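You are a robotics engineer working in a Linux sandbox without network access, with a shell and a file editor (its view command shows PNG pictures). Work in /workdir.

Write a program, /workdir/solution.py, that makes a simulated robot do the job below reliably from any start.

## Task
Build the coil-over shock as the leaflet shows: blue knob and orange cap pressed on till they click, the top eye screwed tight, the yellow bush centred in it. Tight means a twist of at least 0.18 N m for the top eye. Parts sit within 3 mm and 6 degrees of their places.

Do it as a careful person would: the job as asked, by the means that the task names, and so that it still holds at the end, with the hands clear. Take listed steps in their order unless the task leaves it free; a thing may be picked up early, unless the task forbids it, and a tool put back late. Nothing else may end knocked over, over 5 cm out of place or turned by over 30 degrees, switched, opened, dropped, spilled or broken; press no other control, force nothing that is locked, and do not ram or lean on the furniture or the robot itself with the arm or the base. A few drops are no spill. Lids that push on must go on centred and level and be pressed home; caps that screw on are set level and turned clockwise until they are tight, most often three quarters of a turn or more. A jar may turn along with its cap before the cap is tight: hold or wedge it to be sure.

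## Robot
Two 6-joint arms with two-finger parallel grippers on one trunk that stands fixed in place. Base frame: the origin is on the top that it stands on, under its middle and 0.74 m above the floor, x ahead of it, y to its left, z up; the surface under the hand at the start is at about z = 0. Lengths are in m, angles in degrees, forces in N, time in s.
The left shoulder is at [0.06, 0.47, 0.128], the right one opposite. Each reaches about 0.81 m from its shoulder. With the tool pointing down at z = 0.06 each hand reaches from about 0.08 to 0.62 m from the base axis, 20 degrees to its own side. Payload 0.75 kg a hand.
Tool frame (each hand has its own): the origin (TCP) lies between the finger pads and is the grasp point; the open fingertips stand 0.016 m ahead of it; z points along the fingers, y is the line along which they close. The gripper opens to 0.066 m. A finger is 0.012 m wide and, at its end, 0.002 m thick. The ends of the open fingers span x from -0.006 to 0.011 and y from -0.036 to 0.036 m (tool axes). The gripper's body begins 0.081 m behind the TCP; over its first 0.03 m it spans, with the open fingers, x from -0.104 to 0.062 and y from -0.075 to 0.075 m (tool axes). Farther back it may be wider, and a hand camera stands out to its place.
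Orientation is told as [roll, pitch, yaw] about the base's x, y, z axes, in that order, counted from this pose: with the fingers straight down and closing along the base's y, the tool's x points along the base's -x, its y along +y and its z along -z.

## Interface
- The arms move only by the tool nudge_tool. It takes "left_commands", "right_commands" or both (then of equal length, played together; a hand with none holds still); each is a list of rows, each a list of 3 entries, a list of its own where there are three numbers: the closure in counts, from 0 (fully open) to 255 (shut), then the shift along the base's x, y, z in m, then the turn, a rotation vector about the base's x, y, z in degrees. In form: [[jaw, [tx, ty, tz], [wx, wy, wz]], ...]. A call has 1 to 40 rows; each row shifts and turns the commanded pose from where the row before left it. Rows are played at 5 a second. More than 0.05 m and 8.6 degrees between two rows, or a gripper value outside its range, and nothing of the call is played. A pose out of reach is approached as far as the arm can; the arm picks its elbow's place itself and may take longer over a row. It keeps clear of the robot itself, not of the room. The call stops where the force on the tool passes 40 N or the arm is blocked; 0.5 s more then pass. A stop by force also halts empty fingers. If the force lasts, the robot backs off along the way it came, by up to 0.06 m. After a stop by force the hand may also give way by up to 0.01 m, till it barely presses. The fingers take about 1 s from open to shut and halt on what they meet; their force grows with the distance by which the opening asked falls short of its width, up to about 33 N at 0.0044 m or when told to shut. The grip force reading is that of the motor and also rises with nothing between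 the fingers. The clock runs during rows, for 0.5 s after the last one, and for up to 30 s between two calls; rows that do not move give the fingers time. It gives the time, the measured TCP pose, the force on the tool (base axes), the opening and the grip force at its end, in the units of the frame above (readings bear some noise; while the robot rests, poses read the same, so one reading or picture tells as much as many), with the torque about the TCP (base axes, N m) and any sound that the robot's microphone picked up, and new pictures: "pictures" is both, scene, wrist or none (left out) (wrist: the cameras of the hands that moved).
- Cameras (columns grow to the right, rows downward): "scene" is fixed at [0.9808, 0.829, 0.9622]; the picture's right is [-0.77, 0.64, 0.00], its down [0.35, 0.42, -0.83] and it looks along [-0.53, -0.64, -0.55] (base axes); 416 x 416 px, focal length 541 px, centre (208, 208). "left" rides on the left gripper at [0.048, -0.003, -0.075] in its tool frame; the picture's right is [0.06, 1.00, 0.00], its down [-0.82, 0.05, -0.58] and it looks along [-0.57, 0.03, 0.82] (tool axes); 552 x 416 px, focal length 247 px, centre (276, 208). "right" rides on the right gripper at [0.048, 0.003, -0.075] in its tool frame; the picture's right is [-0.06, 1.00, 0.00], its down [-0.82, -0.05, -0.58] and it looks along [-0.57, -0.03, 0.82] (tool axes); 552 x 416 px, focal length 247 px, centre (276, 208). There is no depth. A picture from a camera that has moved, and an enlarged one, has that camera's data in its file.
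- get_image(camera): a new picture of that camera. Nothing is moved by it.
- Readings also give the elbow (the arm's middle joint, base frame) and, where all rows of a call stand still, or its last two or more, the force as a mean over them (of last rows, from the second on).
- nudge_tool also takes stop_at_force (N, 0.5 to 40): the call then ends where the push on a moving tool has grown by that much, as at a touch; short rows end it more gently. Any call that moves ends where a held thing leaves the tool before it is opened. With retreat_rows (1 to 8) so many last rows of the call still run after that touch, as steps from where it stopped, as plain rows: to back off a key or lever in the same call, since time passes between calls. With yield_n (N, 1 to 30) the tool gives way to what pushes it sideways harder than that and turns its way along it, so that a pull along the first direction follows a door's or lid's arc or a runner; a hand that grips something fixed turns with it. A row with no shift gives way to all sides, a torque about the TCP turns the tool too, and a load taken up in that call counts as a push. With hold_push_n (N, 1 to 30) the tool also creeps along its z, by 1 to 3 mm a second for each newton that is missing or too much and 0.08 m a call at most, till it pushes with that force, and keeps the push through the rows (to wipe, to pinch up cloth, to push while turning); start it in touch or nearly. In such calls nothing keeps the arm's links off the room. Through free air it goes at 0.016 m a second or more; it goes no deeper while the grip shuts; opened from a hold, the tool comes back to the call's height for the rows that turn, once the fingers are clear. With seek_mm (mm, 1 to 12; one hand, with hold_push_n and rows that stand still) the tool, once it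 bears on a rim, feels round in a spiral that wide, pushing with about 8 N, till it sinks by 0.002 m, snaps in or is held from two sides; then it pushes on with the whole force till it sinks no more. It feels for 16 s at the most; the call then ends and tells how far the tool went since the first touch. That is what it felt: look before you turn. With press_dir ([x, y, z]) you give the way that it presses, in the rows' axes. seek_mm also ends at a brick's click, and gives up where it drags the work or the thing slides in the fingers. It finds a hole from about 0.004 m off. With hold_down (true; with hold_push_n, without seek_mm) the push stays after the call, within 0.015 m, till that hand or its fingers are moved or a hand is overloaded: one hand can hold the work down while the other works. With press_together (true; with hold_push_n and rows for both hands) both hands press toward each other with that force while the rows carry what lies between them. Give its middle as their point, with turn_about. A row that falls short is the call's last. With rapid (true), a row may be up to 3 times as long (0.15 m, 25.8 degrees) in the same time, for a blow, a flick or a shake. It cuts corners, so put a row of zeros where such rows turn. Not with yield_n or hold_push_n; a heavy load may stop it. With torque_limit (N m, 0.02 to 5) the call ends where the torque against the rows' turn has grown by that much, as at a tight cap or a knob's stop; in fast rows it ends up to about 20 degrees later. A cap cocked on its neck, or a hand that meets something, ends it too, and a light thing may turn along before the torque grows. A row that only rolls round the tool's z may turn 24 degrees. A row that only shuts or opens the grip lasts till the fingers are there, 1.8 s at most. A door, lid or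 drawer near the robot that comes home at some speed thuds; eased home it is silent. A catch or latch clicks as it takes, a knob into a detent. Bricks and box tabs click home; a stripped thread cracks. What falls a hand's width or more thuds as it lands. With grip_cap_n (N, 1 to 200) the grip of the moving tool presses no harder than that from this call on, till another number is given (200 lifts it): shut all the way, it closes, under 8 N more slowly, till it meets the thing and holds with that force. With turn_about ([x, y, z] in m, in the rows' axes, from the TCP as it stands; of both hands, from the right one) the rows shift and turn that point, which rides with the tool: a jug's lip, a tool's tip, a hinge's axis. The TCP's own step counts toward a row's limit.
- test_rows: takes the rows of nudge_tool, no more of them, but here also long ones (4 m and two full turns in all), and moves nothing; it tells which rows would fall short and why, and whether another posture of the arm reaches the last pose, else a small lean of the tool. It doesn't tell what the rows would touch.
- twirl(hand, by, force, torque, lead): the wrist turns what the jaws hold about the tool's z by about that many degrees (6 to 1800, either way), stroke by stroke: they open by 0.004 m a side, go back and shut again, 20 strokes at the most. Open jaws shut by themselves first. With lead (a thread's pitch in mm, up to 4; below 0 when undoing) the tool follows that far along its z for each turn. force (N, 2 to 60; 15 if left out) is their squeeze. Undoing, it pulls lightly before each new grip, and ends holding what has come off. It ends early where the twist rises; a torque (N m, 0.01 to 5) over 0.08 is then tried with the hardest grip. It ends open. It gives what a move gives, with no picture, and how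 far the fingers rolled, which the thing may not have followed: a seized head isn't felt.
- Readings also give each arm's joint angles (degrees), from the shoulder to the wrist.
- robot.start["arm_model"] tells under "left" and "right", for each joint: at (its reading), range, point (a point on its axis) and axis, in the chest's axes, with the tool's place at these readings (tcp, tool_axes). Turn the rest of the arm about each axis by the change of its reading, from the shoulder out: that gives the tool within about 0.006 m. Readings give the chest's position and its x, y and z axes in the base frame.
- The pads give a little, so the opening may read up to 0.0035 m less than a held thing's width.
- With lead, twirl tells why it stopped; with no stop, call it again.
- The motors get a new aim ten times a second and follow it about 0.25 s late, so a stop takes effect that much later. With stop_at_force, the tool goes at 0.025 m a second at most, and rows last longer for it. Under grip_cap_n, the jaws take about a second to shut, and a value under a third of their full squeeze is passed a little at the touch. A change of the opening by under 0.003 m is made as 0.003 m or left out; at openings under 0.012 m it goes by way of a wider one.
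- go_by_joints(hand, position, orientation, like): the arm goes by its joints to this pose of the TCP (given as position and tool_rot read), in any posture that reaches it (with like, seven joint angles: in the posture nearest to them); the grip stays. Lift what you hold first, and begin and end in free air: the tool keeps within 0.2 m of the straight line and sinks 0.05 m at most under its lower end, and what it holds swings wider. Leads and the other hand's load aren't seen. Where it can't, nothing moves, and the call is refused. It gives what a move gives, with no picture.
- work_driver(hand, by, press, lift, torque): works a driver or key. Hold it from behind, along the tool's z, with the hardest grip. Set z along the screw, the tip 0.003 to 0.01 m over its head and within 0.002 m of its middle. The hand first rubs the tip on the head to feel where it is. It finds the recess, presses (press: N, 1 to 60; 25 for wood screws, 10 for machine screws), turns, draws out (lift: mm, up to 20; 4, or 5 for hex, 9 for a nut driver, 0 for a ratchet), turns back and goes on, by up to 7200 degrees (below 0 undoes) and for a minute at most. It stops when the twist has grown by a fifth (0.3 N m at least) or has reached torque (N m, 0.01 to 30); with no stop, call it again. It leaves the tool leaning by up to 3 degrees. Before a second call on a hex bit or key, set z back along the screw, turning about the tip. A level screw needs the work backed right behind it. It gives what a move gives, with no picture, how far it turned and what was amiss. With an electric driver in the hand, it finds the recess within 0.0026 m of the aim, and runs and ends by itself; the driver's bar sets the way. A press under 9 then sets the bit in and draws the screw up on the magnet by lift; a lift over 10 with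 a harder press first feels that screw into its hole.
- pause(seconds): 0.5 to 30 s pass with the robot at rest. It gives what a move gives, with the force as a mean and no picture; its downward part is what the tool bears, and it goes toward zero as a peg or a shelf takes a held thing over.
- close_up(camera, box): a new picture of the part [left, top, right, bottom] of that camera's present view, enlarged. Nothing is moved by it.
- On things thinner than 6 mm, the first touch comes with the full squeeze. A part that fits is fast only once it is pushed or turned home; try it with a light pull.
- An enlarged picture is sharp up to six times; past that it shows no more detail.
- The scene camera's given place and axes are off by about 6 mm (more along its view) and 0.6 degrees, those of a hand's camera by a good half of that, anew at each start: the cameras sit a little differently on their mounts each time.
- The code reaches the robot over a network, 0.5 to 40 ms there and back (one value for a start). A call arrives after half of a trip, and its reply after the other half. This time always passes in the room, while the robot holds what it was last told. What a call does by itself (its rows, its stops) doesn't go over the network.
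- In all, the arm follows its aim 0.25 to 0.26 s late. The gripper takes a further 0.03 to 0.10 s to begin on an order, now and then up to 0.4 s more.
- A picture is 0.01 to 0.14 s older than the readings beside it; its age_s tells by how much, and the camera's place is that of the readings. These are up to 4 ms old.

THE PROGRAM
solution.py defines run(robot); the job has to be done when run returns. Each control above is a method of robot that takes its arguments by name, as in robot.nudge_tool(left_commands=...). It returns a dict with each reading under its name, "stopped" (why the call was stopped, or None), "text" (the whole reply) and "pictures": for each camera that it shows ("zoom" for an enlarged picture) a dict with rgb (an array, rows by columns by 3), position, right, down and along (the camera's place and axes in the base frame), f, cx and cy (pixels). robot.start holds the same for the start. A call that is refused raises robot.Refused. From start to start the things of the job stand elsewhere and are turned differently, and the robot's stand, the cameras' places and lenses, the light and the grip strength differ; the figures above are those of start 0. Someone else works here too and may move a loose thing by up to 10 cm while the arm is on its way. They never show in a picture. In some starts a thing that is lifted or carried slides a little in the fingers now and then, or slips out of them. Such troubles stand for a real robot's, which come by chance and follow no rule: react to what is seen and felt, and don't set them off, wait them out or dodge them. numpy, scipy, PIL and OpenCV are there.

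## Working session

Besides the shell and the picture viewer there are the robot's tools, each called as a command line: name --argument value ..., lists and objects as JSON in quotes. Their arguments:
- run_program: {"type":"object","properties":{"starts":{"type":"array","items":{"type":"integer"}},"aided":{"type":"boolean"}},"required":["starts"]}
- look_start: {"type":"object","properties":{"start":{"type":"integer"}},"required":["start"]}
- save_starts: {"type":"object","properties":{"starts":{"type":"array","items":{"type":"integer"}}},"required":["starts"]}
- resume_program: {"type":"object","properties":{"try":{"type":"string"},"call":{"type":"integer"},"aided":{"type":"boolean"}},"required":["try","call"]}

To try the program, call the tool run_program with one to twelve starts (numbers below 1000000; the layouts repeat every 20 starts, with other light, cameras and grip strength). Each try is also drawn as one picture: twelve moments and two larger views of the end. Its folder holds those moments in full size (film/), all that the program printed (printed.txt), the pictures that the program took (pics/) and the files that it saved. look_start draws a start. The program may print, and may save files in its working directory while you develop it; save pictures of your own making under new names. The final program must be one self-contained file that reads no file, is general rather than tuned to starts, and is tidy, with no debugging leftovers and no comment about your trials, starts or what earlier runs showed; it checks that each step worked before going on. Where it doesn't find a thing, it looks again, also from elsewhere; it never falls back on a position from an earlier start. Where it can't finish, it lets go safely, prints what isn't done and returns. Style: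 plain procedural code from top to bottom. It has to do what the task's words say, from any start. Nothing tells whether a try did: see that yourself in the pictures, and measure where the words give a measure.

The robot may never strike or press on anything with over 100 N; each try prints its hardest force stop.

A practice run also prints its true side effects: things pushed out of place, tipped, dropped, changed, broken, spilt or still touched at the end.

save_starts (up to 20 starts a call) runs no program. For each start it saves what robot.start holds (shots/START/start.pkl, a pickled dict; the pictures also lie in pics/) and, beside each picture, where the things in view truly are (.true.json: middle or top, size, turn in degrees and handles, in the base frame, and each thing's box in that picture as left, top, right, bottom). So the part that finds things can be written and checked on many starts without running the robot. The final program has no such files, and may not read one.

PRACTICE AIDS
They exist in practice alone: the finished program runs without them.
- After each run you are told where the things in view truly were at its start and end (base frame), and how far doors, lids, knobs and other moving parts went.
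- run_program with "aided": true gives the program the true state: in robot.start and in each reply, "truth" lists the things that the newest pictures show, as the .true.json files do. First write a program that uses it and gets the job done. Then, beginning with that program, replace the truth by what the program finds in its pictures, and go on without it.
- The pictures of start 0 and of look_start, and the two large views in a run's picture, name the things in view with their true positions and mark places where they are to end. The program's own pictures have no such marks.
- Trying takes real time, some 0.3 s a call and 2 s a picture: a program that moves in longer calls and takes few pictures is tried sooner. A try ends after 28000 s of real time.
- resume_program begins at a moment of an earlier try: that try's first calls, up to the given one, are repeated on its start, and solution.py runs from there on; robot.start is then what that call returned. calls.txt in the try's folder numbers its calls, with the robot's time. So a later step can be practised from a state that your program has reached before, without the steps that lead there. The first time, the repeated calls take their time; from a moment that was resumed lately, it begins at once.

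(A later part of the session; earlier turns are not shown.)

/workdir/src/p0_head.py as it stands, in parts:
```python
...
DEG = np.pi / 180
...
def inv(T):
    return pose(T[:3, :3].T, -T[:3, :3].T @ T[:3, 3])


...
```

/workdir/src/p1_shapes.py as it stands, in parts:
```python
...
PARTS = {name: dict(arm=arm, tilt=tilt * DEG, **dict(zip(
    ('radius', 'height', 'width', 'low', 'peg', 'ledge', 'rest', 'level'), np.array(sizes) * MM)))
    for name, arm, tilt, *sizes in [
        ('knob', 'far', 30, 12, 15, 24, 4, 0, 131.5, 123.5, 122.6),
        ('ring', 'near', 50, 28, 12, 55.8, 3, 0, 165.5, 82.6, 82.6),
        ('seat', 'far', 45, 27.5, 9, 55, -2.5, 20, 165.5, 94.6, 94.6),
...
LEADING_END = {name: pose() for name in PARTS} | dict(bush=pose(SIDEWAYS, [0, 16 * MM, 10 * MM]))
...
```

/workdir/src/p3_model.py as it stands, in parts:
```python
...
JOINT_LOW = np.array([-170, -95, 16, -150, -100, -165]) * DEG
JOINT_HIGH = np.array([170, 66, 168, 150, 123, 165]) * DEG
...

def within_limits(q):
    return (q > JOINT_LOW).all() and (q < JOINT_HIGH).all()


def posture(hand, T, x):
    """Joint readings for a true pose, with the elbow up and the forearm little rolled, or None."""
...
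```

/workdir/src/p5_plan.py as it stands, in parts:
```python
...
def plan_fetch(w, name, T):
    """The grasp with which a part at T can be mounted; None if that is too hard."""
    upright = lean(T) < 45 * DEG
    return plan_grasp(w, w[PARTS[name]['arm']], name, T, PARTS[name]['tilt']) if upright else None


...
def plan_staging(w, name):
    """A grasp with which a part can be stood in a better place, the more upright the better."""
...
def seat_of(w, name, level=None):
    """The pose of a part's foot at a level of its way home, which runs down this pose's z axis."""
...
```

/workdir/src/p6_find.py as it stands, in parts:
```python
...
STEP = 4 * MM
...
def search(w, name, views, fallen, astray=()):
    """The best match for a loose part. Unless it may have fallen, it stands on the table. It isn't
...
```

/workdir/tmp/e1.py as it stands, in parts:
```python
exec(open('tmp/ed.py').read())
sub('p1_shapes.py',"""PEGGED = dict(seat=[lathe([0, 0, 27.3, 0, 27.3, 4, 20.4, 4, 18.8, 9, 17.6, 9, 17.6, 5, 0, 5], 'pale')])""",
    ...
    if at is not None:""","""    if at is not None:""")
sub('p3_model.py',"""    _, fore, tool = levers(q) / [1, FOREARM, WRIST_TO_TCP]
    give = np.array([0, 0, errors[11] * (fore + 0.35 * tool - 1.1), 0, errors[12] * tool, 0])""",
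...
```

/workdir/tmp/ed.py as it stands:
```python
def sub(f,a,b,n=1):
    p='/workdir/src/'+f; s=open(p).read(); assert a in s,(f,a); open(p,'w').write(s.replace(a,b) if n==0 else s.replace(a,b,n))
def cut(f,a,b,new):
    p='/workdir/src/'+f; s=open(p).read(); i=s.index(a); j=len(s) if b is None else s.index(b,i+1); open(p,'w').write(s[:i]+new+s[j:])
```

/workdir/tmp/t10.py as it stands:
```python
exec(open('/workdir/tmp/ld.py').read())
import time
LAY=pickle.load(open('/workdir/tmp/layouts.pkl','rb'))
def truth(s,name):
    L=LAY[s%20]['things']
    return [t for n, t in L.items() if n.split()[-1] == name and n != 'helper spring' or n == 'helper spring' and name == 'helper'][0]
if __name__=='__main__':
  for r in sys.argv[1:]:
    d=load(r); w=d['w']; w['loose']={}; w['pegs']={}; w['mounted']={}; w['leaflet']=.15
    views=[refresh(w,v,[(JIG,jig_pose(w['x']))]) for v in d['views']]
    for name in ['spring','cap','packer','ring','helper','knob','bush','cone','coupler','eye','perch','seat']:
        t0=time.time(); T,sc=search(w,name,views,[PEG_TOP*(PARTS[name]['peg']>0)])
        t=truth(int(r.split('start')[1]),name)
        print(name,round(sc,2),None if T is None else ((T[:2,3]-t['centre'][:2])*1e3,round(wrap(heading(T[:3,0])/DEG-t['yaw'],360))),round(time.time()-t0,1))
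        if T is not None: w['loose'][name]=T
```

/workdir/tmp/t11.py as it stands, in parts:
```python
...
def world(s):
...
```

```bash
cd /workdir && rm -f mode.txt && cat tmp/r94.py; tail -30 runs/051*/log.txt 2>/dev/null | cut -c1-220; nproc; cat > tmp/t30.py <<'EOF'
exec(open('/workdir/tmp/t11.py').read().split("if __name__")[0])
for s in range(int(sys.argv[1]),int(sys.argv[2])):
    w=world(s); out=[]
    for name,part in PARTS.items():
        hand=w[part['arm']]; T=w['loose'][name]; g=plan_fetch(w,name,T)
        o=name[:3]+':'
        h=hand
        if not g:
            g=plan_staging(w,name); o+='S'
            if g: h=g['hand']
        if g:
            G=T@inv(g['grip']); q=posture(h,G,w['x']); o+='%d/%d'%(q[1]/DEG,q[2]/DEG)
        w['loose'].pop(name,None)
        w['mounted'][name]=seat_of(w,name)@inv(LEADING_END[name])
        out.append(o)
    print(s,' '.join(out),flush=True)
EOF
for i in 0 5 10 15; do python3 tmp/t30.py $i $((i+5)) > tmp/o30_$i.txt 2>&1 & done; wait; cat tmp/o30_0.txt tmp/o30_5.txt tmp/o30_10.txt tmp/o30_15.txt
```

```text
qa=np.array([-73.5, 64.0, 27.6, -9.6, 59.7, 19.8])*DEG; q0=np.array([-73.5, 65.4, 19.1, -9.1, 66.9, 19.0])*DEG; q1=np.array([-66.5, 23.9, 38.9, -10.4, 90.1, 19.4])*DEG
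def foot(q): return lowest('knob',tool_pose('left',q,w['x'])@grip_pose(w['left'],w['x']))*1e3
bias=w['left']['bias'].copy(); note(bias/DEG,w['left']['command']/DEG,w['left']['q']/DEG)
ok=swing(w,'left',q1); note('direct',ok,w['left']['q']/DEG)
loosen_grip(w,1,2); sight_held(w,'left',look(w,'left'))
for up in (10,6,4,2,1):
    d=np.array([0,-up,0,0,0,0])*DEG
    swing(w,'left',q1+d); swing(w,'left',qa+d+[0,-0.05,0,0,0,0]); w['left']['bias']=bias.copy()
    follow(w,'left',list(np.linspace(w['left']['q'],qa+d,6)[1:]))
    follow(w,'left',list(np.linspace(w['left']['q'],q0+d,7)[1:]))
    S=w['left']['q'].copy()
    note('start',up,S/DEG,foot(S))
    ok=swing(w,'left',q1+d); note('swing',ok,foot(w['left']['q']),(w['left']['q']-S)/(q1+d-S))
    loosen_grip(w,1,2); sight_held(w,'left',look(w,'left'))
  70.6 c45 [ 0.06 -0.58  0.8   0.   -0.49  0.  ] [-73.62  64.04  19.34  -8.65  66.33  18.29] [-73.57  64.38  20.41  -8.8   66.03  18.79]
  71.8 c46 REPLY go_by_joints stopped (left hand): the force on the tool passed its limit at 56 N (the readings are from after the stop); the commanded pose is now the measured one
  71.8 c46 direct False [-71.2   60.92  24.83  -9.3   75.3   18.79]
  71.8 c47   see#49 left held knob OK sc0.76 rk1.34 su9.3 n140 [ -0.18  -5.94   6.16 -16.33   1.24   1.12]
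  73.4 c48 REPLY go_by_joints stopped (left hand): the force on the tool passed its limit at 40 N (the readings are from after the stop); the commanded pose is now the measured one
  78.2 c51 start 10 [-73.53  56.54  17.17  -8.92  67.8   18.89] 147.9905
  79.5 c52 REPLY go_by_joints stopped (left hand): the force on the tool passed its limit at 40 N (the readings are from after the stop); the commanded pose is now the measured one
  79.5 c52 swing False 174.4254 [0.5  0.24 0.51 0.54 0.5  0.39]
  79.5 c53   see#50 left held knob OK sc0.69 rk1.17 su2.0 n148 [-0.19 -0.14  5.69 -2.14  0.1   0.05]
  86.3 c57 start 6 [-73.52  59.82  20.36  -9.01  65.99  19.29] 94.6255
  87.5 c58 REPLY go_by_joints stopped (left hand): the force on the tool passed its limit at 40 N (the readings are from after the stop); the commanded pose is now the measured one
  87.5 c58 swing False 90.5092 [0.33 0.1  0.32 0.28 0.37 0.06]
  87.5 c59   see#51 left held knob OK sc0.71 rk1.29 su1.0 n142 [ 0.06  0.54 -0.84  0.63 -0.12 -0.02]
  94.3 c63 start 4 [-73.51  61.98  20.52  -9.    66.14  19.09] 66.3798
  95.5 c64 REPLY go_by_joints stopped (left hand): the force on the tool passed its limit at 40 N (the readings are from after the stop); the commanded pose is now the measured one
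  95.5 c64 swing False 92.373 [0.4  0.17 0.36 0.43 0.44 0.99]
  95.5 c65   see#52 left held knob OK sc0.72 rk1.32 su0.7 n144 [-0.16 -0.6   0.53  0.39 -0.19 -0.01]
 102.2 c69 start 2 [-73.49  64.04  18.31  -9.01  67.17  18.9 ] 55.7968
 103.5 c70 REPLY go_by_joints stopped (left hand): the force on the tool passed its limit at 40 N (the readings are from after the stop); the commanded pose is now the measured one
 103.5 c70 swing False 47.7064 [0.34 0.1  0.33 0.28 0.36 0.99]
 103.5 c71   see#53 left held knob OK sc0.77 rk1.41 su0.9 n131 [ 0.48  1.5  -3.67  0.51  0.22 -0.03]
 110.5 c75 start 1 [-73.49  65.68  16.72  -8.81  68.14  18.89] 41.4808
 111.7 c76 REPLY go_by_joints stopped (left hand): the force on the tool passed its limit at 55 N (the readings are from after the stop); the commanded pose is now the measured one
 111.7 c76 swing False 19.7339 [0.27 0.09 0.42 0.36 0.23 0.8 ]
 111.7 c77   see#54 left held knob OK sc0.78 rk1.43 su0.3 n132 [ 0.27  0.17 -0.55  0.12  0.03 -0.01]
2
Traceback (most recent call last):
  File "/workdir/tmp/t30.py", line 1, in <module>
    exec(open('/workdir/tmp/t11.py').read().split("if __name__")[0])
    ~~~~^^^^^^^^^^^^^^^^^^^^^^^^^^^^^^^^^^^^^^^^^^^^^^^^^^^^^^^^^^^^
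  File "<string>", line 1
    exec(open('/workdir/tmp/t10.py').read().split("
                                                  ^
SyntaxError: unterminated string literal (detected at line 1)
Traceback (most recent call last):
  File "/workdir/tmp/t30.py", line 1, in <module>
    exec(open('/workdir/tmp/t11.py').read().split("if __name__")[0])
    ~~~~^^^^^^^^^^^^^^^^^^^^^^^^^^^^^^^^^^^^^^^^^^^^^^^^^^^^^^^^^^^^
  File "<string>", line 1
    exec(open('/workdir/tmp/t10.py').read().split("
                                                  ^
SyntaxError: unterminated string literal (detected at line 1)
Traceback (most recent call last):
  File "/workdir/tmp/t30.py", line 1, in <module>
    exec(open('/workdir/tmp/t11.py').read().split("if __name__")[0])
    ~~~~^^^^^^^^^^^^^^^^^^^^^^^^^^^^^^^^^^^^^^^^^^^^^^^^^^^^^^^^^^^^
  File "<string>", line 1
    exec(open('/workdir/tmp/t10.py').read().split("
                                                  ^
SyntaxError: unterminated string literal (detected at line 1)
Traceback (most recent call last):
  File "/workdir/tmp/t30.py", line 1, in <module>
    exec(open('/workdir/tmp/t11.py').read().split("if __name__")[0])
    ~~~~^^^^^^^^^^^^^^^^^^^^^^^^^^^^^^^^^^^^^^^^^^^^^^^^^^^^^^^^^^^^
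  File "<string>", line 1
    exec(open('/workdir/tmp/t10.py').read().split("
                                                  ^
SyntaxError: unterminated string literal (detected at line 1)
```

```bash
cd /workdir && sed -i '1s/.*/exec(open("\/workdir\/tmp\/t11.py").read().split("\\nif __name__")[0])/' tmp/t30.py && head -1 tmp/t30.py && for i in 0 10; do python3 tmp/t30.py $i $((i+10)) > tmp/o30_$i.txt 2>&1 & done; wait; cat tmp/o30_0.txt tmp/o30_10.txt
```

```text
exec(open("/workdir/tmp/t11.py").read().split("\nif __name__")[0])
0 kno:S2/135 rin:24/114 sea:17/119 hel:5/140 cou:25/107 cap:16/118 pac:-10/150 con:10/127 spr:-25/146 per:-9/149 eye:-3/135 bus:-11/145
1 kno:51/52 rin:18/125 sea:25/103 hel:5/141 cou:S-24/157 cap:11/126 pac:10/124 con:8/130 spr:-3/126 per:-9/148 eye:7/120 bus:-1/133
2 kno:S3/133 rin:S-4/144 sea:14/123 hel:6/140 cou:11/133 cap:-6/152 pac:-13/153 con:0/143 spr:-29/149 per:-16/156 eye:-16/148 bus:-1/133
3 kno:48/57 rin:14/132 sea:39/79 hel:S14/116 cou:17/122 cap:-1/146 pac:-2/141 con:0/144 spr:-17/140 per:-4/143 eye:22/97 bus:-8/142
4 kno:S7/127 rin:16/129 sea:21/112 hel:9/135 cou:19/118 cap:2/140 pac:-14/154 con:18/115 spr:-32/150 per:-4/143 eye:-12/145 bus:-4/137
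5 kno:41/71 rin:19/123 sea:26/103 hel:32/93 cou:S-8/148 cap:17/117 pac:13/119 con:0/142 spr:-25/146 per:-15/155 eye:3/125 bus:-9/142
6 kno:59/35 rin:28/106 sea:21/111 hel:18/120 cou:28/103 cap:0/143 pac:-14/155 con:4/137 spr:-13/136 per:-14/154 eye:7/121 bus:-6/139
7 kno:S4/132 rin:11/139 sea:11/128 hel:14/125 cou:12/131 cap:15/119 pac:-13/153 con:-1/145 spr:-13/136 per:-18/157 eye:-16/149 bus:-18/151
8 kno:S0/138 rin:S-6/147 sea:40/76 hel:0/148 cou:10/134 cap:16/119 pac:-6/147 con:10/127 spr:-9/133 per:-8/148 eye:-7/140 bus:-14/147
9 kno:S8/125 rin:26/111 sea:19/115 hel:8/136 cou:4/144 cap:3/139 pac:-15/155 con:2/139 spr:-26/147 per:-17/156 eye:-2/134 bus:-13/146
10 kno:S-2/141 rin:25/113 sea:19/116 hel:18/118 cou:21/116 cap:17/116 pac:-8/149 con:0/143 spr:-25/146 per:3/133 eye:-5/138 bus:-3/136
11 kno:S-9/149 rin:13/135 sea:26/103 hel:-1/150 cou:8/138 cap:-7/153 pac:7/128 con:19/114 spr:-2/124 per:-4/143 eye:-22/153 bus:S-26/153
12 kno:S11/122 rin:10/140 sea:28/99 hel:19/117 cou:S-24/157 cap:10/128 pac:-15/155 con:5/135 spr:-12/135 per:-3/142 eye:-16/148 bus:-24/155
13 kno:S-11/151 rin:13/134 sea:15/122 hel:17/122 cou:6/141 cap:3/138 pac:-12/153 con:7/132 spr:-22/144 per:-18/157 eye:-3/135 bus:-10/143
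14 kno:S-3/143 rin:1/155 sea:22/110 hel:22/112 cou:26/105 cap:11/126 pac:-6/146 con:S-17/153 spr:-28/148 per:-7/146 eye:-25/156 bus:-4/137
15 kno:40/72 rin:20/121 sea:24/107 hel:45/70 cou:7/140 cap:14/122 pac:8/126 con:-1/145 spr:-28/148 per:-14/154 eye:-29/158 bus:S-23/151
16 kno:61/32 rin:16/129 sea:17/118 hel:-3/154 cou:3/146 cap:12/125 pac:-17/157 con:S-18/154 spr:-38/154 per:-18/157 eye:-20/152 bus:-13/146
17 kno:50/53 rin:28/105 sea:22/110 hel:26/104 cou:25/107 cap:20/112 pac:-11/151 con:7/132 spr:-16/139 per:-4/143 eye:-1/132 bus:-9/142
18 kno:S6/129 rin:9/142 sea:37/82 hel:6/139 cou:S-8/147 cap:-10/156 pac:-9/149 con:12/125 spr:-15/138 per:-14/153 eye:14/111 bus:-16/149
19 kno:S13/118 rin:23/116 sea:26/103 hel:S27/93 cou:8/137 cap:-11/157 pac:10/123 con:2/139 spr:4/115 per:-9/149 eye:-23/154 bus:-2/135
```

```bash
cd /workdir && ls runs | tail -60 | tr '\n' ' '; cat > tmp/t31.py <<'EOF'
import glob,re,sys,numpy as np
for d in sorted(glob.glob('runs/03[79]_*')+glob.glob('runs/043_*')):
    try: L=open(d+'/raw.txt').read().split('\n')
    except: continue
    steps={}
    for l in open(d+'/log.txt'):
        m=re.match(r'\s*\S+ c(\d+) ======== STEP (\S+)',l)
        if m: steps[int(m[1])]=m[2]
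    cur='start'; res={}; prev={}
    for l in L:
        m=re.match(r'c(\d+) (\S+)',l)
        if not m: continue
        c=int(m[1]); 
        for k in sorted(steps):
            if k<c: cur=steps[k]
        for h in ('left','right'):
            a=re.search(h+r'_joint angles: \[([^\]]*)\]',l)
            if a:
                q=[float(x) for x in a[1].split(',')]
                if m[2]=='go_by_joints' and h in prev and abs(np.array(q)-prev[h]).max()>3 and prev[h][3]<42: res.setdefault(cur,[]).append('%d/%d'%(prev[h][1],prev[h][3]))
                prev[h]=np.array(q)
    print(d[5:],res)
EOF
python3 tmp/t31.py
```

```text
037_start40 037_start42 037_start45 037_start46 037_start48 037_start50 037_start52 037_start53 037_start54 037_start57 037_start58 037_start59 038_start1 038_start17 038_start3 038_start6 039_start21 039_start45 039_start61 039_start63 039_start64 039_start67 039_start69 039_start71 039_start75 039_start76 040_start63 041_start11 041_start14 041_start19 041_start8 042_start14 042_start8 043_start80 043_start81 043_start82 043_start83 043_start84 043_start85 043_start86 043_start87 043_start88 043_start89 044_start81 045_start90 045_start91 045_start92 045_start93 045_start94 045_start95 045_start96 045_start97 045_start98 045_start99 046_start94 047_start94 048_start94 049_start94 050_start94 051_start94 037_start40 {'heldknob': ['57/34', '51/20'], 'cone': ['14/31']}
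037_start42 {}
037_start45 {}
037_start46 {'knob': ['39/30'], 'heldknob': ['55/37']}
037_start48 {'heldknob': ['55/38', '55/32'], 'oneye': ['24/37']}
037_start50 {}
037_start52 {'knob': ['34/25', '54/27', '57/31']}
037_start53 {}
037_start54 {'start': ['26/29'], 'knob': ['28/36', '62/24']}
037_start57 {}
037_start58 {'start': ['19/41'], 'knob': ['42/18']}
037_start59 {'heldknob': ['47/40', '41/34'], 'oneye': ['21/35']}
039_start21 {'knob': ['42/19'], 'heldknob': ['45/36'], 'oneye': ['21/35'], 'onbush': ['24/40']}
039_start45 {}
039_start61 {}
039_start63 {'heldknob': ['36/38']}
039_start64 {'heldknob': ['55/38']}
039_start67 {}
039_start69 {'start': ['25/31'], 'knob': ['48/40'], 'heldknob': ['57/34', '37/41'], 'oneye': ['23/40']}
039_start71 {'knob': ['34/33'], 'oneye': ['20/36']}
039_start75 {'knob': ['32/30'], 'oneye': ['24/41']}
039_start76 {'knob': ['31/39', '59/29'], 'heldknob': ['61/27'], 'onbush': ['15/22']}
043_start80 {'heldknob': ['56/36']}
043_start81 {'knob': ['39/25']}
043_start82 {'knob': ['35/34', '41/30'], 'heldknob': ['43/36']}
043_start83 {'knob': ['37/19'], 'heldknob': ['37/40']}
043_start84 {'onbush': ['25/37', '13/34']}
043_start85 {'heldseat': ['35/32']}
043_start86 {'knob': ['38/32'], 'heldknob': ['55/37']}
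043_start87 {'start': ['23/36']}
043_start88 {'knob': ['33/41'], 'oneye': ['23/39', '19/40']}
043_start89 {'knob': ['59/27', '37/35'], 'oneye': ['23/39']}
```

```bash
cd /workdir && rm -f resume.txt && python3 - <<'EOF'
exec(open('tmp/ed.py').read())
sub('p3_model.py','''def within_limits(q):
    return (q > JOINT_LOW).all() and (q < JOINT_HIGH).all()
''','''def within_limits(q):
    """Whether a posture is one to use: an arm that reaches out low has to keep its elbow bent."""
    return (q > JOINT_LOW).all() and (q < JOINT_HIGH).all() and q[2] > 0.45 * q[1]
''')
EOF
python3 build.py; (python3 tmp/t11.py 0 10 > tmp/o11a.txt 2>&1 &) ; python3 tmp/t11.py 10 20 > tmp/o11b.txt 2>&1; sleep 20; cat tmp/o11a.txt tmp/o11b.txt
```

```text
2376 lines; long: 
0 kno:Sr25 rin:7 sea:7 hel:7<L15><2s> cou:7<L15><2s> cap:9 pac:8 con:7 spr:10 per:7 eye:7 bus:7(other1)
1 kno:8<L15><2s> rin:7<L15><2s> sea:7<L15> hel:8 cou:Sr-2 cap:7 pac:7<L15> con:7 spr:9 per:9 eye:8 bus:7(other1)
2 kno:Sl25<L15><2s> rin:Sl25 sea:7 hel:6<L15><2s> cou:7 cap:8 pac:9 con:7 spr:10 per:7 eye:7 bus:7(other1)
3 kno:9<L15> rin:7 sea:7 hel:Sl25<L15> cou:7 cap:9 pac:8 con:3 spr:9 per:7 eye:7 bus:7(other1)
4 kno:Sr25 rin:7<n8> sea:7 hel:6 cou:7<L15><2s> cap:7 pac:9 con:8 spr:9 per:7 eye:7 bus:7(other1)
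5 kno:7<L15> rin:7<L15><2s> sea:7 hel:7 cou:Sr25 cap:7 pac:7 con:7 spr:9 per:9 eye:7 bus:7(other1)
6 kno:7 rin:7 sea:7 hel:7<L15><2s> cou:7 cap:8 pac:9 con:7 spr:8 per:10 eye:7 bus:7(other1)
7 kno:Sl25<L25><2s> rin:7 sea:6 hel:7 cou:7 cap:7 pac:8 con:7 spr:9 per:8 eye:7 bus:7(other1)
8 kno:Sl25 rin:Sl25 sea:7<L15><2s> hel:9 cou:7 cap:8<L15> pac:9 con:7 spr:9 per:9 eye:7 bus:8(other1)
9 kno:Sr25 rin:7 sea:7<L15> hel:7 cou:9 cap:9 pac:9 con:7 spr:9 per:7 eye:7 bus:7(other1)
10 kno:Sr25 rin:7<L15> sea:7 hel:7 cou:7 cap:9 pac:9 con:7 spr:7<L15><2s> per:9 eye:7 bus:7(other1)
11 kno:Sl25<L15><2s> rin:7 sea:7 hel:9 cou:7 cap:8 pac:7 con:7 spr:9 per:9 eye:8 bus:Sr10(other1)
12 kno:Sl25<L15> rin:7<L15><2s> sea:7 hel:6 cou:Sr-2 cap:7 pac:8 con:7<L15><3s> spr:9 per:9 eye:7 bus:8(other1)
13 kno:Sl25 rin:7 sea:7<L15> hel:6<L15><3s> cou:1<L15><2s> cap:9 pac:8 con:7<L25><5s> spr:9 per:8 eye:7 bus:8(other1)
14 kno:Sr25<L15> rin:9 sea:7<L15> hel:7<L15><3s> cou:7<L15><2s> cap:9 pac:9 con:Sr-10 spr:9 per:7 eye:7 bus:7(other1)
15 kno:6<L15><2s> rin:7<L15><2s> sea:7 hel:7 cou:5<L15><2s> cap:7 pac:7 con:7 spr:9 per:9 eye:8 bus:Sr-2(other1)
16 kno:7(q?) rin:7<n7> sea:7<L15><2s> hel:9 cou:9 cap:9 pac:9 con:Sr-10 spr:10 per:8 eye:7 bus:7(other1)
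17 kno:7 rin:7 sea:7<L15> hel:7<L15><2s> cou:7 cap:9 pac:8 con:7 spr:8 per:8 eye:7 bus:7(other1)
18 kno:Sl25<L15> rin:7 sea:7 hel:7 cou:Sr25 cap:9 pac:8 con:7<L15><3s> spr:9 per:7 eye:7 bus:7(other1)
19 kno:Sl25<L15> rin:6 sea:8 hel:Sr25<L15> cou:7 cap:8 pac:7 con:7 spr:9 per:9 eye:7 bus:7(other1)
```

```bash
cd /workdir && ls runs/043_start86 runs/043_start86/pics | tail -40; tail -40 runs/043_start86/log.txt | cut -c1-200; cat src/p2_vision.py
```

```text
544_right.json
544_right.png
603_zoom.json
603_zoom.png
608_left.json
608_left.png
610_left.json
610_left.png
616_left.json
616_left.png
621_left.json
621_left.png
622_zoom.json
622_zoom.png
624_left.json
624_left.png
625_zoom.json
625_zoom.png
632_left.json
632_left.png
633_zoom.json
633_zoom.png
635_left.json
635_left.png
636_zoom.json
636_zoom.png
642_left.json
642_left.png
643_zoom.json
643_zoom.png
647_zoom.json
647_zoom.png
648_left.json
648_left.png
653_left.json
653_left.png
664_zoom.json
664_zoom.png
665_left.json
665_left.png
 816.4 c584   see#275 scene held bush NO sc0.06 rk0.09 su0.1 n33 [-0.15 -0.12  0.08  0.02  0.02 -0.01]
 816.4 c584 observed [0.47 0.55 6.16] [-0.74 -0.48]
 817.9 c585 settle 1 [-1.13  0.95  0.21  0.06  0.49 -0.1 ] [ 0.04  0.    0.09  0.   -0.13  0.  ]
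 817.9 c587   see#276 left held bush OK sc0.82 rk1.45 su0.9 n129 [-0.16 -0.13 -0.31 -0.16 -1.04  0.91]
 817.9 c587   see#277 left jig OK sc0.68 rk1.15 su0.3 n105 [-0.26  0.14  0.11 -0.01  0.03 -0.03]
 817.9 c587   see#278 left eye OK sc0.82 rk1.41 su0.3 n63 [-0.14 -0.06 -0.11  0.02 -0.1   0.43]
 817.9 c587 eye at 244.9081 -2.0292
 817.9 c587   see#279 scene jig NO
 817.9 c587   see#280 scene eye NO sc0.14 rk0.29 su0.5 n139 [-0.11 -0.05  0.1   0.03 -0.06  0.63]
 817.9 c587   see#281 scene held bush NO sc0.07 rk0.11 su0.3 n44 [-0.28  0.1  -0.11 -0.03  0.01 -0.09]
 817.9 c587 observed [-1.39 -1.01 14.61] [0.81 1.54]
 821.2 c590 settle 3 [-0.46 -0.3  -0.35  0.    0.39  0.14] [ 0.04 -0.05 -0.09  0.   -0.08  0.  ]
 823.2 c591 lowered 0.0035 [ 0.84 -2.94  9.67] [ 10.4 -13.5   5.4]
 823.2 c591 WIGGLE
 828.1 c594   see#282 left held bush OK sc0.79 rk1.40 su0.2 n107 [ 0.17  0.23  0.14 -0.09 -0.55  0.17]
 828.1 c594   see#283 left jig OK sc0.78 rk1.32 su0.1 n57 [-0.31  0.08  0.03  0.    0.03 -0.02]
 828.1 c594   see#284 left eye OK sc0.80 rk1.38 su0.2 n49 [ 0.01 -0.14 -0.01  0.04 -0.01  0.31]
 828.1 c594 eye at 244.9081 -1.8728
 828.1 c594   see#285 scene jig NO
 828.1 c594   see#286 scene eye NO sc0.08 rk0.17 su0.0 n90 [ 0.    0.01 -0.01 -0.    0.01  0.21]
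 828.1 c594   see#287 scene held bush NO sc0.02 rk0.04 su0.0 n35 [-0.14 -0.04 -0.    0.   -0.02 -0.01]
 828.1 c594 observed [0.23 0.9  4.95] [0.11 0.88]
 830.6 c595 lowered -0.0065 [ 0.39  1.03 -2.75] [ 5.9 -7.3  3.4]
 834.3 c597 ======== STEP onbush
 834.3 c599   see#288 scene mounted bush NO sc0.24 rk0.21 su27.2 n113 [ 18.2    2.29  -1.52 -45.95   7.24  -0.57]
 834.3 c599   see#289 left mounted bush OK sc0.79 rk1.33 su6.7 n112 [12.88 -0.68 -0.21 -1.48  7.33 -0.81]
 834.3 c599 measured bush [14.02]
 834.3 c599 push plans [(np.float64(0.12), 'left'), (np.float64(0.19), 'left'), (np.float64(0.34), 'left'), (np.float64(0.66), 'right'), (np.float64(0.71), 'right'), (np.float64(0.9), 'right')]
 837.1 c600 route 0 [12, 20, 30] 2
 837.1 c600 travel left [ 0.19 -0.08  0.27] (3, array([-55.39,  22.43,  91.21,  69.47, -69.08,  26.04]))
 842.2 c604   see#290 left jig NO
 842.2 c604   see#291 left eye OK sc0.67 rk1.14 su2.7 n31 [-0.01 -0.63 -1.02  0.08 -0.12 -0.19]
 842.2 c604 eye at 244.9081 -1.9926
 848.3 c610 settle 5 [ 0.8  -0.18  0.98 -0.24  0.33  0.27] [ 0.06  0.12 -0.17  0.   -0.13  0.  ]
 851.6 c611 pushed 0 -0.2676 2.1869 [ 5.9 -9.4 -1.8]
 853.9 c615   see#292 scene mounted bush OK sc0.76 rk1.32 su0.1 n106 [-1.19  0.17  0.07 -2.46  0.49 -0.5 ]
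 853.9 c615   see#293 left mounted bush OK sc0.76 rk1.25 su0.1 n38 [-0.43 -0.05  0.22  1.22 -1.24  0.33]
 853.9 c615 measured bush [-1.13 -0.63]
 853.9 c615 route 0 [12, 20, 30] 2
 853.9 c615 travel left [0.3  0.47 0.32] (4, array([  2.73, -19.85,  92.68,  -5.59, 107.63,  -3.16]))
# ---------------------------------------------------------------------------------------------
# Fitting shapes to pictures
# ---------------------------------------------------------------------------------------------

HUES = dict(gold=(37, 11, 0.3, 0.5), blue=(-135, 20, 0.25, 0.45), red=(0, 11, 0.35, 0.55),
            orange=(15, 9, 0.3, 0.45), green=(130, 30, 0.2, 0.35))


def project(view, points):
    """Pixels and depths of points."""
    local = apply(inv(view['T']), points)
    depth = local[..., 2]
    return view['centre'] + view['f'] * local[..., :2] / np.maximum(depth, 1e-4)[..., None], depth


def in_picture(view, points, margin=3):
    uv, depth = project(view, points)
    size = np.array(view['rgb'].shape[1::-1]) - 1
    return (depth > 0.02) & (uv > margin).all(-1) & (uv < size - margin).all(-1)


def sample(image, uv):
    where = np.clip(uv, -9, 9999).astype(np.float32).reshape(len(uv), -1, 2)
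    values = cv2.remap(image, where[..., 0], where[..., 1], cv2.INTER_LINEAR,
                       borderMode=cv2.BORDER_REPLICATE)
    return values.reshape(uv.shape[:-1] + image.shape[2:])


def table_colour(view):
    """The table's colour in this picture, which serves as its white."""
    points = grid(np.linspace(0, 0.33, 23), np.linspace(-0.4, 0.4, 55), [0])
    seen = sample(view['rgb'], project(view, points)[0])[in_picture(view, points)]
    red, green, blue = seen.T
    seen = seen[(green > 1.02 * red) & (blue < 1.25 * green) & (green > 70)]
    if len(seen) < 20:
        return view['white']
    return np.median(seen[seen[:, 1] >= np.percentile(seen[:, 1], 30)], 0)


def layer(view, name):
    """A map made from the picture: edge directions, or how well each pixel has a colour."""
    if name in view['layers']:
        return view['layers'][name]
    if name == 'soft':
        out = cv2.GaussianBlur(view['rgb'], (0, 0), 0.7)
    elif name == 'fine':
        level = np.log(cv2.GaussianBlur(view['rgb'], (0, 0), 1.2) + 40)
        gx, gy = cv2.Sobel(level, -1, 1, 0) / 8, cv2.Sobel(level, -1, 0, 1) / 8
        out = np.dstack([(gx * gx - gy * gy).sum(2), (2 * gx * gy).sum(2)])
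        out = out / (norm(out)[..., None] + 0.025 ** 2)
    elif name == 'coarse':
        out = 1.5 * cv2.GaussianBlur(layer(view, 'fine'), (0, 0), 3)
    elif name == 'hsv':
        even = (layer(view, 'soft') + 6) / (view['white'] + 6)
        r, g, b = np.moveaxis(even, 2, 0)
        value = even.max(2)
        out = np.dstack([np.arctan2(3 ** 0.5 * (g - b), 2 * r - g - b) / DEG,
                         (value - even.min(2)) / np.maximum(value, 0.25), value])
    else:
        hue, saturation, value = np.moveaxis(layer(view, 'hsv'), 2, 0)
        if name in HUES:
            middle, half, dull, full = HUES[name]
            out = ramp(abs(wrap(hue - middle, 360)), half + 8, half) * ramp(saturation, dull, full)
        elif name == 'dark':
            out = ramp(value, 0.7, 0.45) * ramp(saturation, 0.55, 0.4)
        else:
            out = ramp(value, 0.5, 0.65) * ramp(saturation, 0.25, 0.15)
    view['layers'][name] = out.astype(np.float32)
    return view['layers'][name]


def cast_lathe(body, eye, rays):
    o, d = apply(inv(body['T']), eye), rays @ body['T'][:3, :3]
    (r0, z0), (r1, z1) = body['profile'].T, np.roll(body['profile'], -1, 0).T
    flat = abs(z1 - z0) < 1e-6
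    slope = (r1 - r0) / np.where(flat, 1, z1 - z0)
    radius, growth = r0 + slope * (o[2] - z0), slope * d[:, 2:]
    a = (d[:, :2] ** 2).sum(1, keepdims=True) - growth ** 2
    b = (d[:, :2] @ o[:2])[:, None] - radius * growth
    root = np.sqrt(b * b - a * (o[:2] @ o[:2] - radius ** 2))
    t = (z0 - o[2]) / d[:, 2:]
    r = np.hypot(o[0] + t * d[:, :1], o[1] + t * d[:, 1:2])
    hits = [np.where(flat & (t > 0) & ((r - r0) * (r - r1) <= 0), t, np.inf)]
    for t in ((-b - root) / a, (-b + root) / a):
        z = o[2] + t * d[:, 2:]
        hit = ~flat & (t > 0) & ((z - z0) * (z - z1) <= 0) & (r0 + r1 > 0)
        hits.append(np.where(hit, t, np.inf))
    return np.hstack(hits).min(1)


def cast_block(body, eye, rays):
    slope = rays @ body['planes'][:, :3].T
    t = -(body['planes'] @ np.r_[eye, 1]) / slope
    enter, leave = np.where(slope < 0, t, 0).max(1), np.where(slope > 0, t, np.inf).min(1)
    return np.where(enter < leave, enter, np.inf)


def cast_wire(body, eye, rays):
    beads = body['wire'] - eye
    along = rays @ beads.T
    inside = body['radius'] ** 2 - ((beads ** 2).sum(1) - along ** 2)
    return np.where(inside > 0, along - np.sqrt(inside), np.inf).min(1)


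def cast(shape, eye, rays):
    """How far unit rays go till they meet a shape."""
    reach = np.full(len(rays), np.inf)
    with np.errstate(all='ignore'):
        for body in shape:
            for kind, caster in (('profile', cast_lathe), ('planes', cast_block),
                                 ('wire', cast_wire)):
                if kind in body:
                    reach = np.minimum(reach, caster(body, eye, rays))
    return reach


def along_line(a, b, step):
    """Rows of point and direction."""
    count = max(1, int(norm(b - a) / step))
    points = a + np.outer((np.arange(count) + 0.5) / count, b - a)
    return np.c_[points, np.tile(unit(b - a), (count, 1))]


def body_edges(body, eye, step):
    """Points and directions on a body's rims and on its outline as seen from the eye."""
    if 'lines' in body:
        return np.vstack([along_line(a, b, step) for a, b in body['lines']])
    if 'wire' in body:
        every = max(1, round(step / norm(body['wire'][1] - body['wire'][0])))
        points, runs = body['wire'][::every], unit(np.gradient(body['wire'], axis=0))[::every]
        aside = unit(np.cross(points - eye, runs)) * body['radius']
        return np.r_[np.c_[points + aside, runs], np.c_[points - aside, runs]]
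    o = apply(inv(body['T']), eye)
    rows = []
    for (r0, z0), (r1, z1) in zip(body['profile'], np.roll(body['profile'], -1, 0)):
        if r0 > 0:
            count = max(8, int(2 * np.pi * r0 / step))
            a = heading(o) + (np.arange(count) + 0.5) * 2 * np.pi / count
            c, s = np.cos(a), np.sin(a)
            rows.append(np.c_[r0 * c, r0 * s, z0 + 0 * a, -s, c, 0 * a])
        if abs(z1 - z0) > step / 2 and r0 + r1 > 0:
            cosine = (r0 + (r1 - r0) / (z1 - z0) * (o[2] - z0)) / max(norm(o[:2]), 1e-6)
            for side in (1, -1) if abs(cosine) < 1 else ():
                R = rz(heading(o) + side * np.arccos(cosine))
                rows.append(along_line(R @ [r0, 0, z0], R @ [r1, 0, z1], step))
    rows = np.vstack(rows)
    return np.c_[apply(body['T'], rows[:, :3]), rows[:, 3:] @ body['T'][:3, :3].T]


def unhidden(view, points):
    """Which points lie in the picture with nothing known in front of them."""
    seen = in_picture(view, points)
    eye = view['T'][:3, 3]
    for shape, T in view['screens']:
        rays = points[seen] - eye
        seen[seen] = cast(shape, apply(inv(T), eye), unit(rays) @ T[:3, :3]) > norm(rays) - MM
    return seen


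def visible_edges(view, shape, T, spacing=4.0):
    """The edges of a shape that the view should show, every few pixels, in the shape's frame."""
    eye = apply(inv(T), view['T'][:3, 3])
    step = spacing * max(norm(eye - [0, 0, np.clip(eye[2], 0, 0.1)]), 0.06) / view['f']
    found = [body_edges(body, eye, step) for body in shape]
    colour = np.repeat([body['colour'] for body in shape], [len(rows) for rows in found])
    points, runs = np.hsplit(np.vstack(found), 2)
    rays = points - eye
    across = np.cross(unit(rays), runs)
    keep = np.flatnonzero(unhidden(view, apply(T, points)) & (norm(across) > 0.15))
    across = unit(across)
    sides = np.array([cast(shape, eye, unit(rays[keep] + s * across[keep])) - norm(rays[keep])
                      for s in (0.2 * MM, -0.2 * MM)])
    across[keep] *= np.where(sides[1] > sides[0], -1, 1)[:, None]
    outline = (sides > 0.1).sum(0) == 1
    chosen = sides.max(0) > -MM
    if outline.any():
        uv = project(view, apply(T, points[keep]))[0]
        chosen &= outline | (norm(uv[:, None] - uv[outline]).min(1) > 0.7 * spacing)
    keep = keep[chosen]
    return dict(points=points[keep], runs=runs[keep], across=across[keep],
                outline=outline[chosen], colour=colour[keep])


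def picture_edges(view, edges, T):
    """Pixels and outward normals of edges, and how they move along these with the pose."""
    points = apply(T, edges['points'])
    uv, depth = project(view, points)
    run, out = [project(view, apply(T, edges['points'] + 0.1 * MM * edges[key]))[0] - uv
                for key in ('runs', 'across')]
    normals = unit(run[:, ::-1] * [-1, 1])
    normals *= np.sign((out * normals).sum(1))[:, None]
    slope = np.c_[normals * view['f'], -(normals * (uv - view['centre'])).sum(1)] / depth[:, None]
    slope = slope @ view['T'][:3, :3].T
    return uv, normals, np.c_[slope, np.cross(points - T[:3, 3], slope)]


def support(view, edges, normals, uv, level):
    """How well each of several sets of pixels lies on edges of the right direction and colour."""
    nx, ny = normals.T
    score = np.maximum((sample(layer(view, level), uv) * np.c_[nx ** 2 - ny ** 2, 2 * nx * ny])
                       .sum(-1), 0)
    for colour in set(edges['colour'][edges['outline']]) - {''}:
        k = edges['outline'] & (edges['colour'] == colour)
        out = (4 if level == 'coarse' else 2) * normals[k]
        tint = layer(view, colour)
        like_table = colour == 'pale' and level == 'coarse'
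        beyond = 1 if like_table else sample(tint, uv[:, k] + out)
        score[:, k] += 0.7 * sample(tint, uv[:, k] - out) - 0.5 * beyond
    weights = 1.0 + edges['outline']
    return score @ weights / weights.sum()


def nearby_steps(view, uv, normals, reach=6):
    """Offsets and strengths of the colour steps along each normal."""
    offsets = np.arange(-reach - 2, reach + 3.0)
    line = uv[:, None] + offsets[:, None] * normals[:, None]
    aside = 1.5 * normals[:, None, ::-1] * [1, -1]
    colours = sum(sample(layer(view, 'soft'), line + k * aside) for k in (-1, 0, 1)) / 3
    rise = norm(colours[:, 2:] - colours[:, :-2])
    a, b, c = rise[:, :-2], rise[:, 1:-1], rise[:, 2:]
    contrast = (b / (colours[:, 2:-2].mean(2) + 40)) ** 2
    peak = np.clip(0.5 * (a - c) / np.minimum(a - 2 * b + c, -1e-6), -0.5, 0.5)
    return offsets[2:-2] + peak, np.where((b > a) & (b >= c), contrast / (contrast + 0.01), 0)


def best_peaks(scores, count):
    scores = scores.astype(np.float32)
    peaks = np.argwhere(scores == cv2.dilate(scores, np.ones((5, 5))))
    return tuple(peaks[np.argsort(-scores[tuple(peaks.T)])[:count]].T)


def rough_fits(view, shape, T0, cov, count):
    """Likely poses within the spread: slide the shape over the picture, then sample around."""
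    edges = visible_edges(view, shape, T0, 6.0)
    if len(edges['points']) < 10:
        return []
    some = RNG.permutation(len(edges['points']))[:160]
    edges = {key: values[some] for key, values in edges.items()}
    uv, normals, J = picture_edges(view, edges, T0)
    prior = np.linalg.inv(cov)
    reach = np.clip(3 * np.percentile((J @ cov * J).sum(1), 80) ** 0.5, 4, 120)
    steps = np.arange(-reach, reach + 1, max(2, reach / 25))
    slides = np.stack(np.meshgrid(steps, steps), -1)
    changes = slides @ np.linalg.solve(J.T @ J + 100 * prior, J.T @ normals).T
    scores = support(view, edges, normals, uv + slides.reshape(-1, 1, 2), 'coarse')
    scores = scores.reshape(slides.shape[:2]) - 0.004 * (changes @ prior * changes).sum(-1)
    arms = edges['points'] @ T0[:3, :3].T
    found = []
    for mean in changes[best_peaks(scores, count)]:
        scatter = np.linalg.inv(prior + J.T @ J / len(J) / 100)
        for level in 3 * ['coarse'] + 4 * ['fine']:
            tried = np.r_[[mean], mean + RNG.normal(size=(300, 6)) @ np.linalg.cholesky(scatter).T]
            points = arms @ rot(-tried[:, 3:]) + (T0[:3, 3] + tried[:, :3])[:, None]
            score = support(view, edges, normals, project(view, points)[0], level)
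            best = tried[np.argsort(0.004 * (tried @ prior * tried).sum(1) - score)[:20]]
            mean, scatter = (best[0] + best.mean(0)) / 2, 0.25 * scatter + 0.75 * np.cov(best.T)
        found.append(nudged(T0, mean))
    return found


def fine_fit(view, shape, T, T0, cov):
    """Draw the shape's edges onto the nearest colour steps."""
    prior = np.linalg.inv(cov)
    for widths in ((2, 1.7, 1.4, 1.2, 1.2), (1.2, 1, 0.8, 0.8, 0.8, 0.8)):
        edges = visible_edges(view, shape, T)
        if len(edges['points']) < 10:
            return None
        uv, normals, J = picture_edges(view, edges, T)
        offsets, strength = nearby_steps(view, uv, normals)
        weights = 1.0 + edges['outline']
        back, change = gap(T0, T), np.zeros(6)
        for width in widths:
            pull = strength * np.exp(-0.5 * ((offsets - (J @ change)[:, None]) / width) ** 2)
            trust = weights / (pull.sum(1) + 0.15) / (12.5 * width ** 2)
            info = J.T * (trust * pull.sum(1)) @ J
            change = np.linalg.solve(info + prior,
                                     J.T @ (trust * (pull * offsets).sum(1)) + prior @ back)
        T = nudged(T, change)
    hits = (strength * np.exp(-0.5 * (offsets - (J @ change)[:, None]) ** 2)).max(1)
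    score = hits @ weights / weights.sum()
    surprise = (change - back) @ prior @ (change - back)
    uv = project(view, apply(T, edges['points']))[0]
    rank = score + 0.5 * support(view, edges, normals, uv[None], 'fine')[0] - 0.005 * surprise
    inside = (uv - 2 * normals)[edges['outline'] & (edges['colour'] != '')]
    tint = sample(layer(view, shape[0]['colour']), inside).mean() if len(inside) else 0
    return dict(T=T, info=info, score=score, rank=rank, surprise=surprise, count=len(hits),
                tint=tint)


def best_of(fits):
    return max((f for f in fits if f), key=lambda f: f['rank'], default=None)


def fit(view, shape, T0, cov, tries=2):
    """The pose of a shape that is expected at T0 with this covariance, or None."""
    starts = [T0] + (rough_fits(view, shape, T0, cov, tries) if tries else [])
    return best_of(fine_fit(view, shape, T, T0, cov) for T in starts)
```

```bash
cd /workdir; ls resume.txt mode.txt 2>&1; grep -n "mounted bush\|measured bush\|pushed\|eye at" runs/046_start94/log.txt | tail -22 | cut -c1-170; ls runs/046_start94/see | tail -4; ls runs/046_start94/pics | tail -6
```

```text
ls: cannot access 'resume.txt': No such file or directory
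ls: cannot access 'mode.txt': No such file or directory
677: 572.7 c489 eye at 249.1523 7.3357
680: 574.2 c491 eye at 249.1523 7.3258
717: 764.4 c558 eye at 243.7362 -18.387
739: 789.6 c581 eye at 243.7362 -18.4525
742: 789.6 c581 eye at 243.7362 -18.4972
750: 791.3 c584 eye at 243.7362 -18.6776
753: 791.3 c584 eye at 243.7362 -18.8835
762: 798.7 c588 eye at 243.7362 -18.8713
765: 798.7 c588 eye at 243.7362 -18.9157
770: 805.6 c593   see#276 scene mounted bush OK sc0.85 rk1.48 su1.8 n55 [-6.66  1.7   0.06  2.9  -3.29 -0.55]
771: 805.6 c593   see#277 left mounted bush OK sc0.82 rk1.42 su2.9 n93 [-8.76  3.24 -0.21 -6.03 -0.62  1.53]
772: 805.6 c593 measured bush [6.8  9.64]
778: 811.7 c598 eye at 243.7362 -18.8456
780: 817.5 c602 pushed 0 0.6452 1.6906 [-2.9  8.3 -2.9]
781: 819.8 c606   see#280 scene mounted bush OK sc0.83 rk1.45 su0.2 n72 [ 2.5  -0.92 -0.12  1.24 -0.19  0.03]
782: 819.8 c606   see#281 left mounted bush OK sc0.75 rk1.33 su0.1 n31 [-0.5   0.28 -0.17 -2.41  0.18  0.48]
783: 819.8 c606 measured bush [-2.71  0.68]
789: 827.3 c612 eye at 243.7362 -18.9614
791: 831.5 c615 pushed 0 0.0993 1.8824 [  7.3 -10.4  -1.1]
792: 833.8 c619   see#284 scene mounted bush OK sc0.87 rk1.51 su0.0 n69 [ 0.26 -0.17 -0.03  1.36 -1.26 -0.13]
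793: 833.8 c619   see#285 left mounted bush OK sc0.83 rk1.41 su0.5 n38 [ 0.61 -0.27 -0.49  2.81  1.35  1.61]
794: 833.8 c619 measured bush [0.17 1.07]
282_jig.jpg
283_eye.jpg
284_mounted_bush.jpg
285_mounted_bush.jpg
663_left.json
663_left.png
669_zoom.json
669_zoom.png
670_left.json
670_left.png
```

```bash
cd /workdir && python3 - <<'EOF'
import cv2,numpy as np
ims=[cv2.imread('runs/046_start94/see/%s_mounted_bush.jpg'%n) for n in ('276','280','284')]
ims=[cv2.resize(i[110:470,130:490],(500,500),interpolation=cv2.INTER_CUBIC) for i in ims]
cv2.imwrite('tmp/v.png',np.hstack(ims))
EOF
```

```text
(no output)
```

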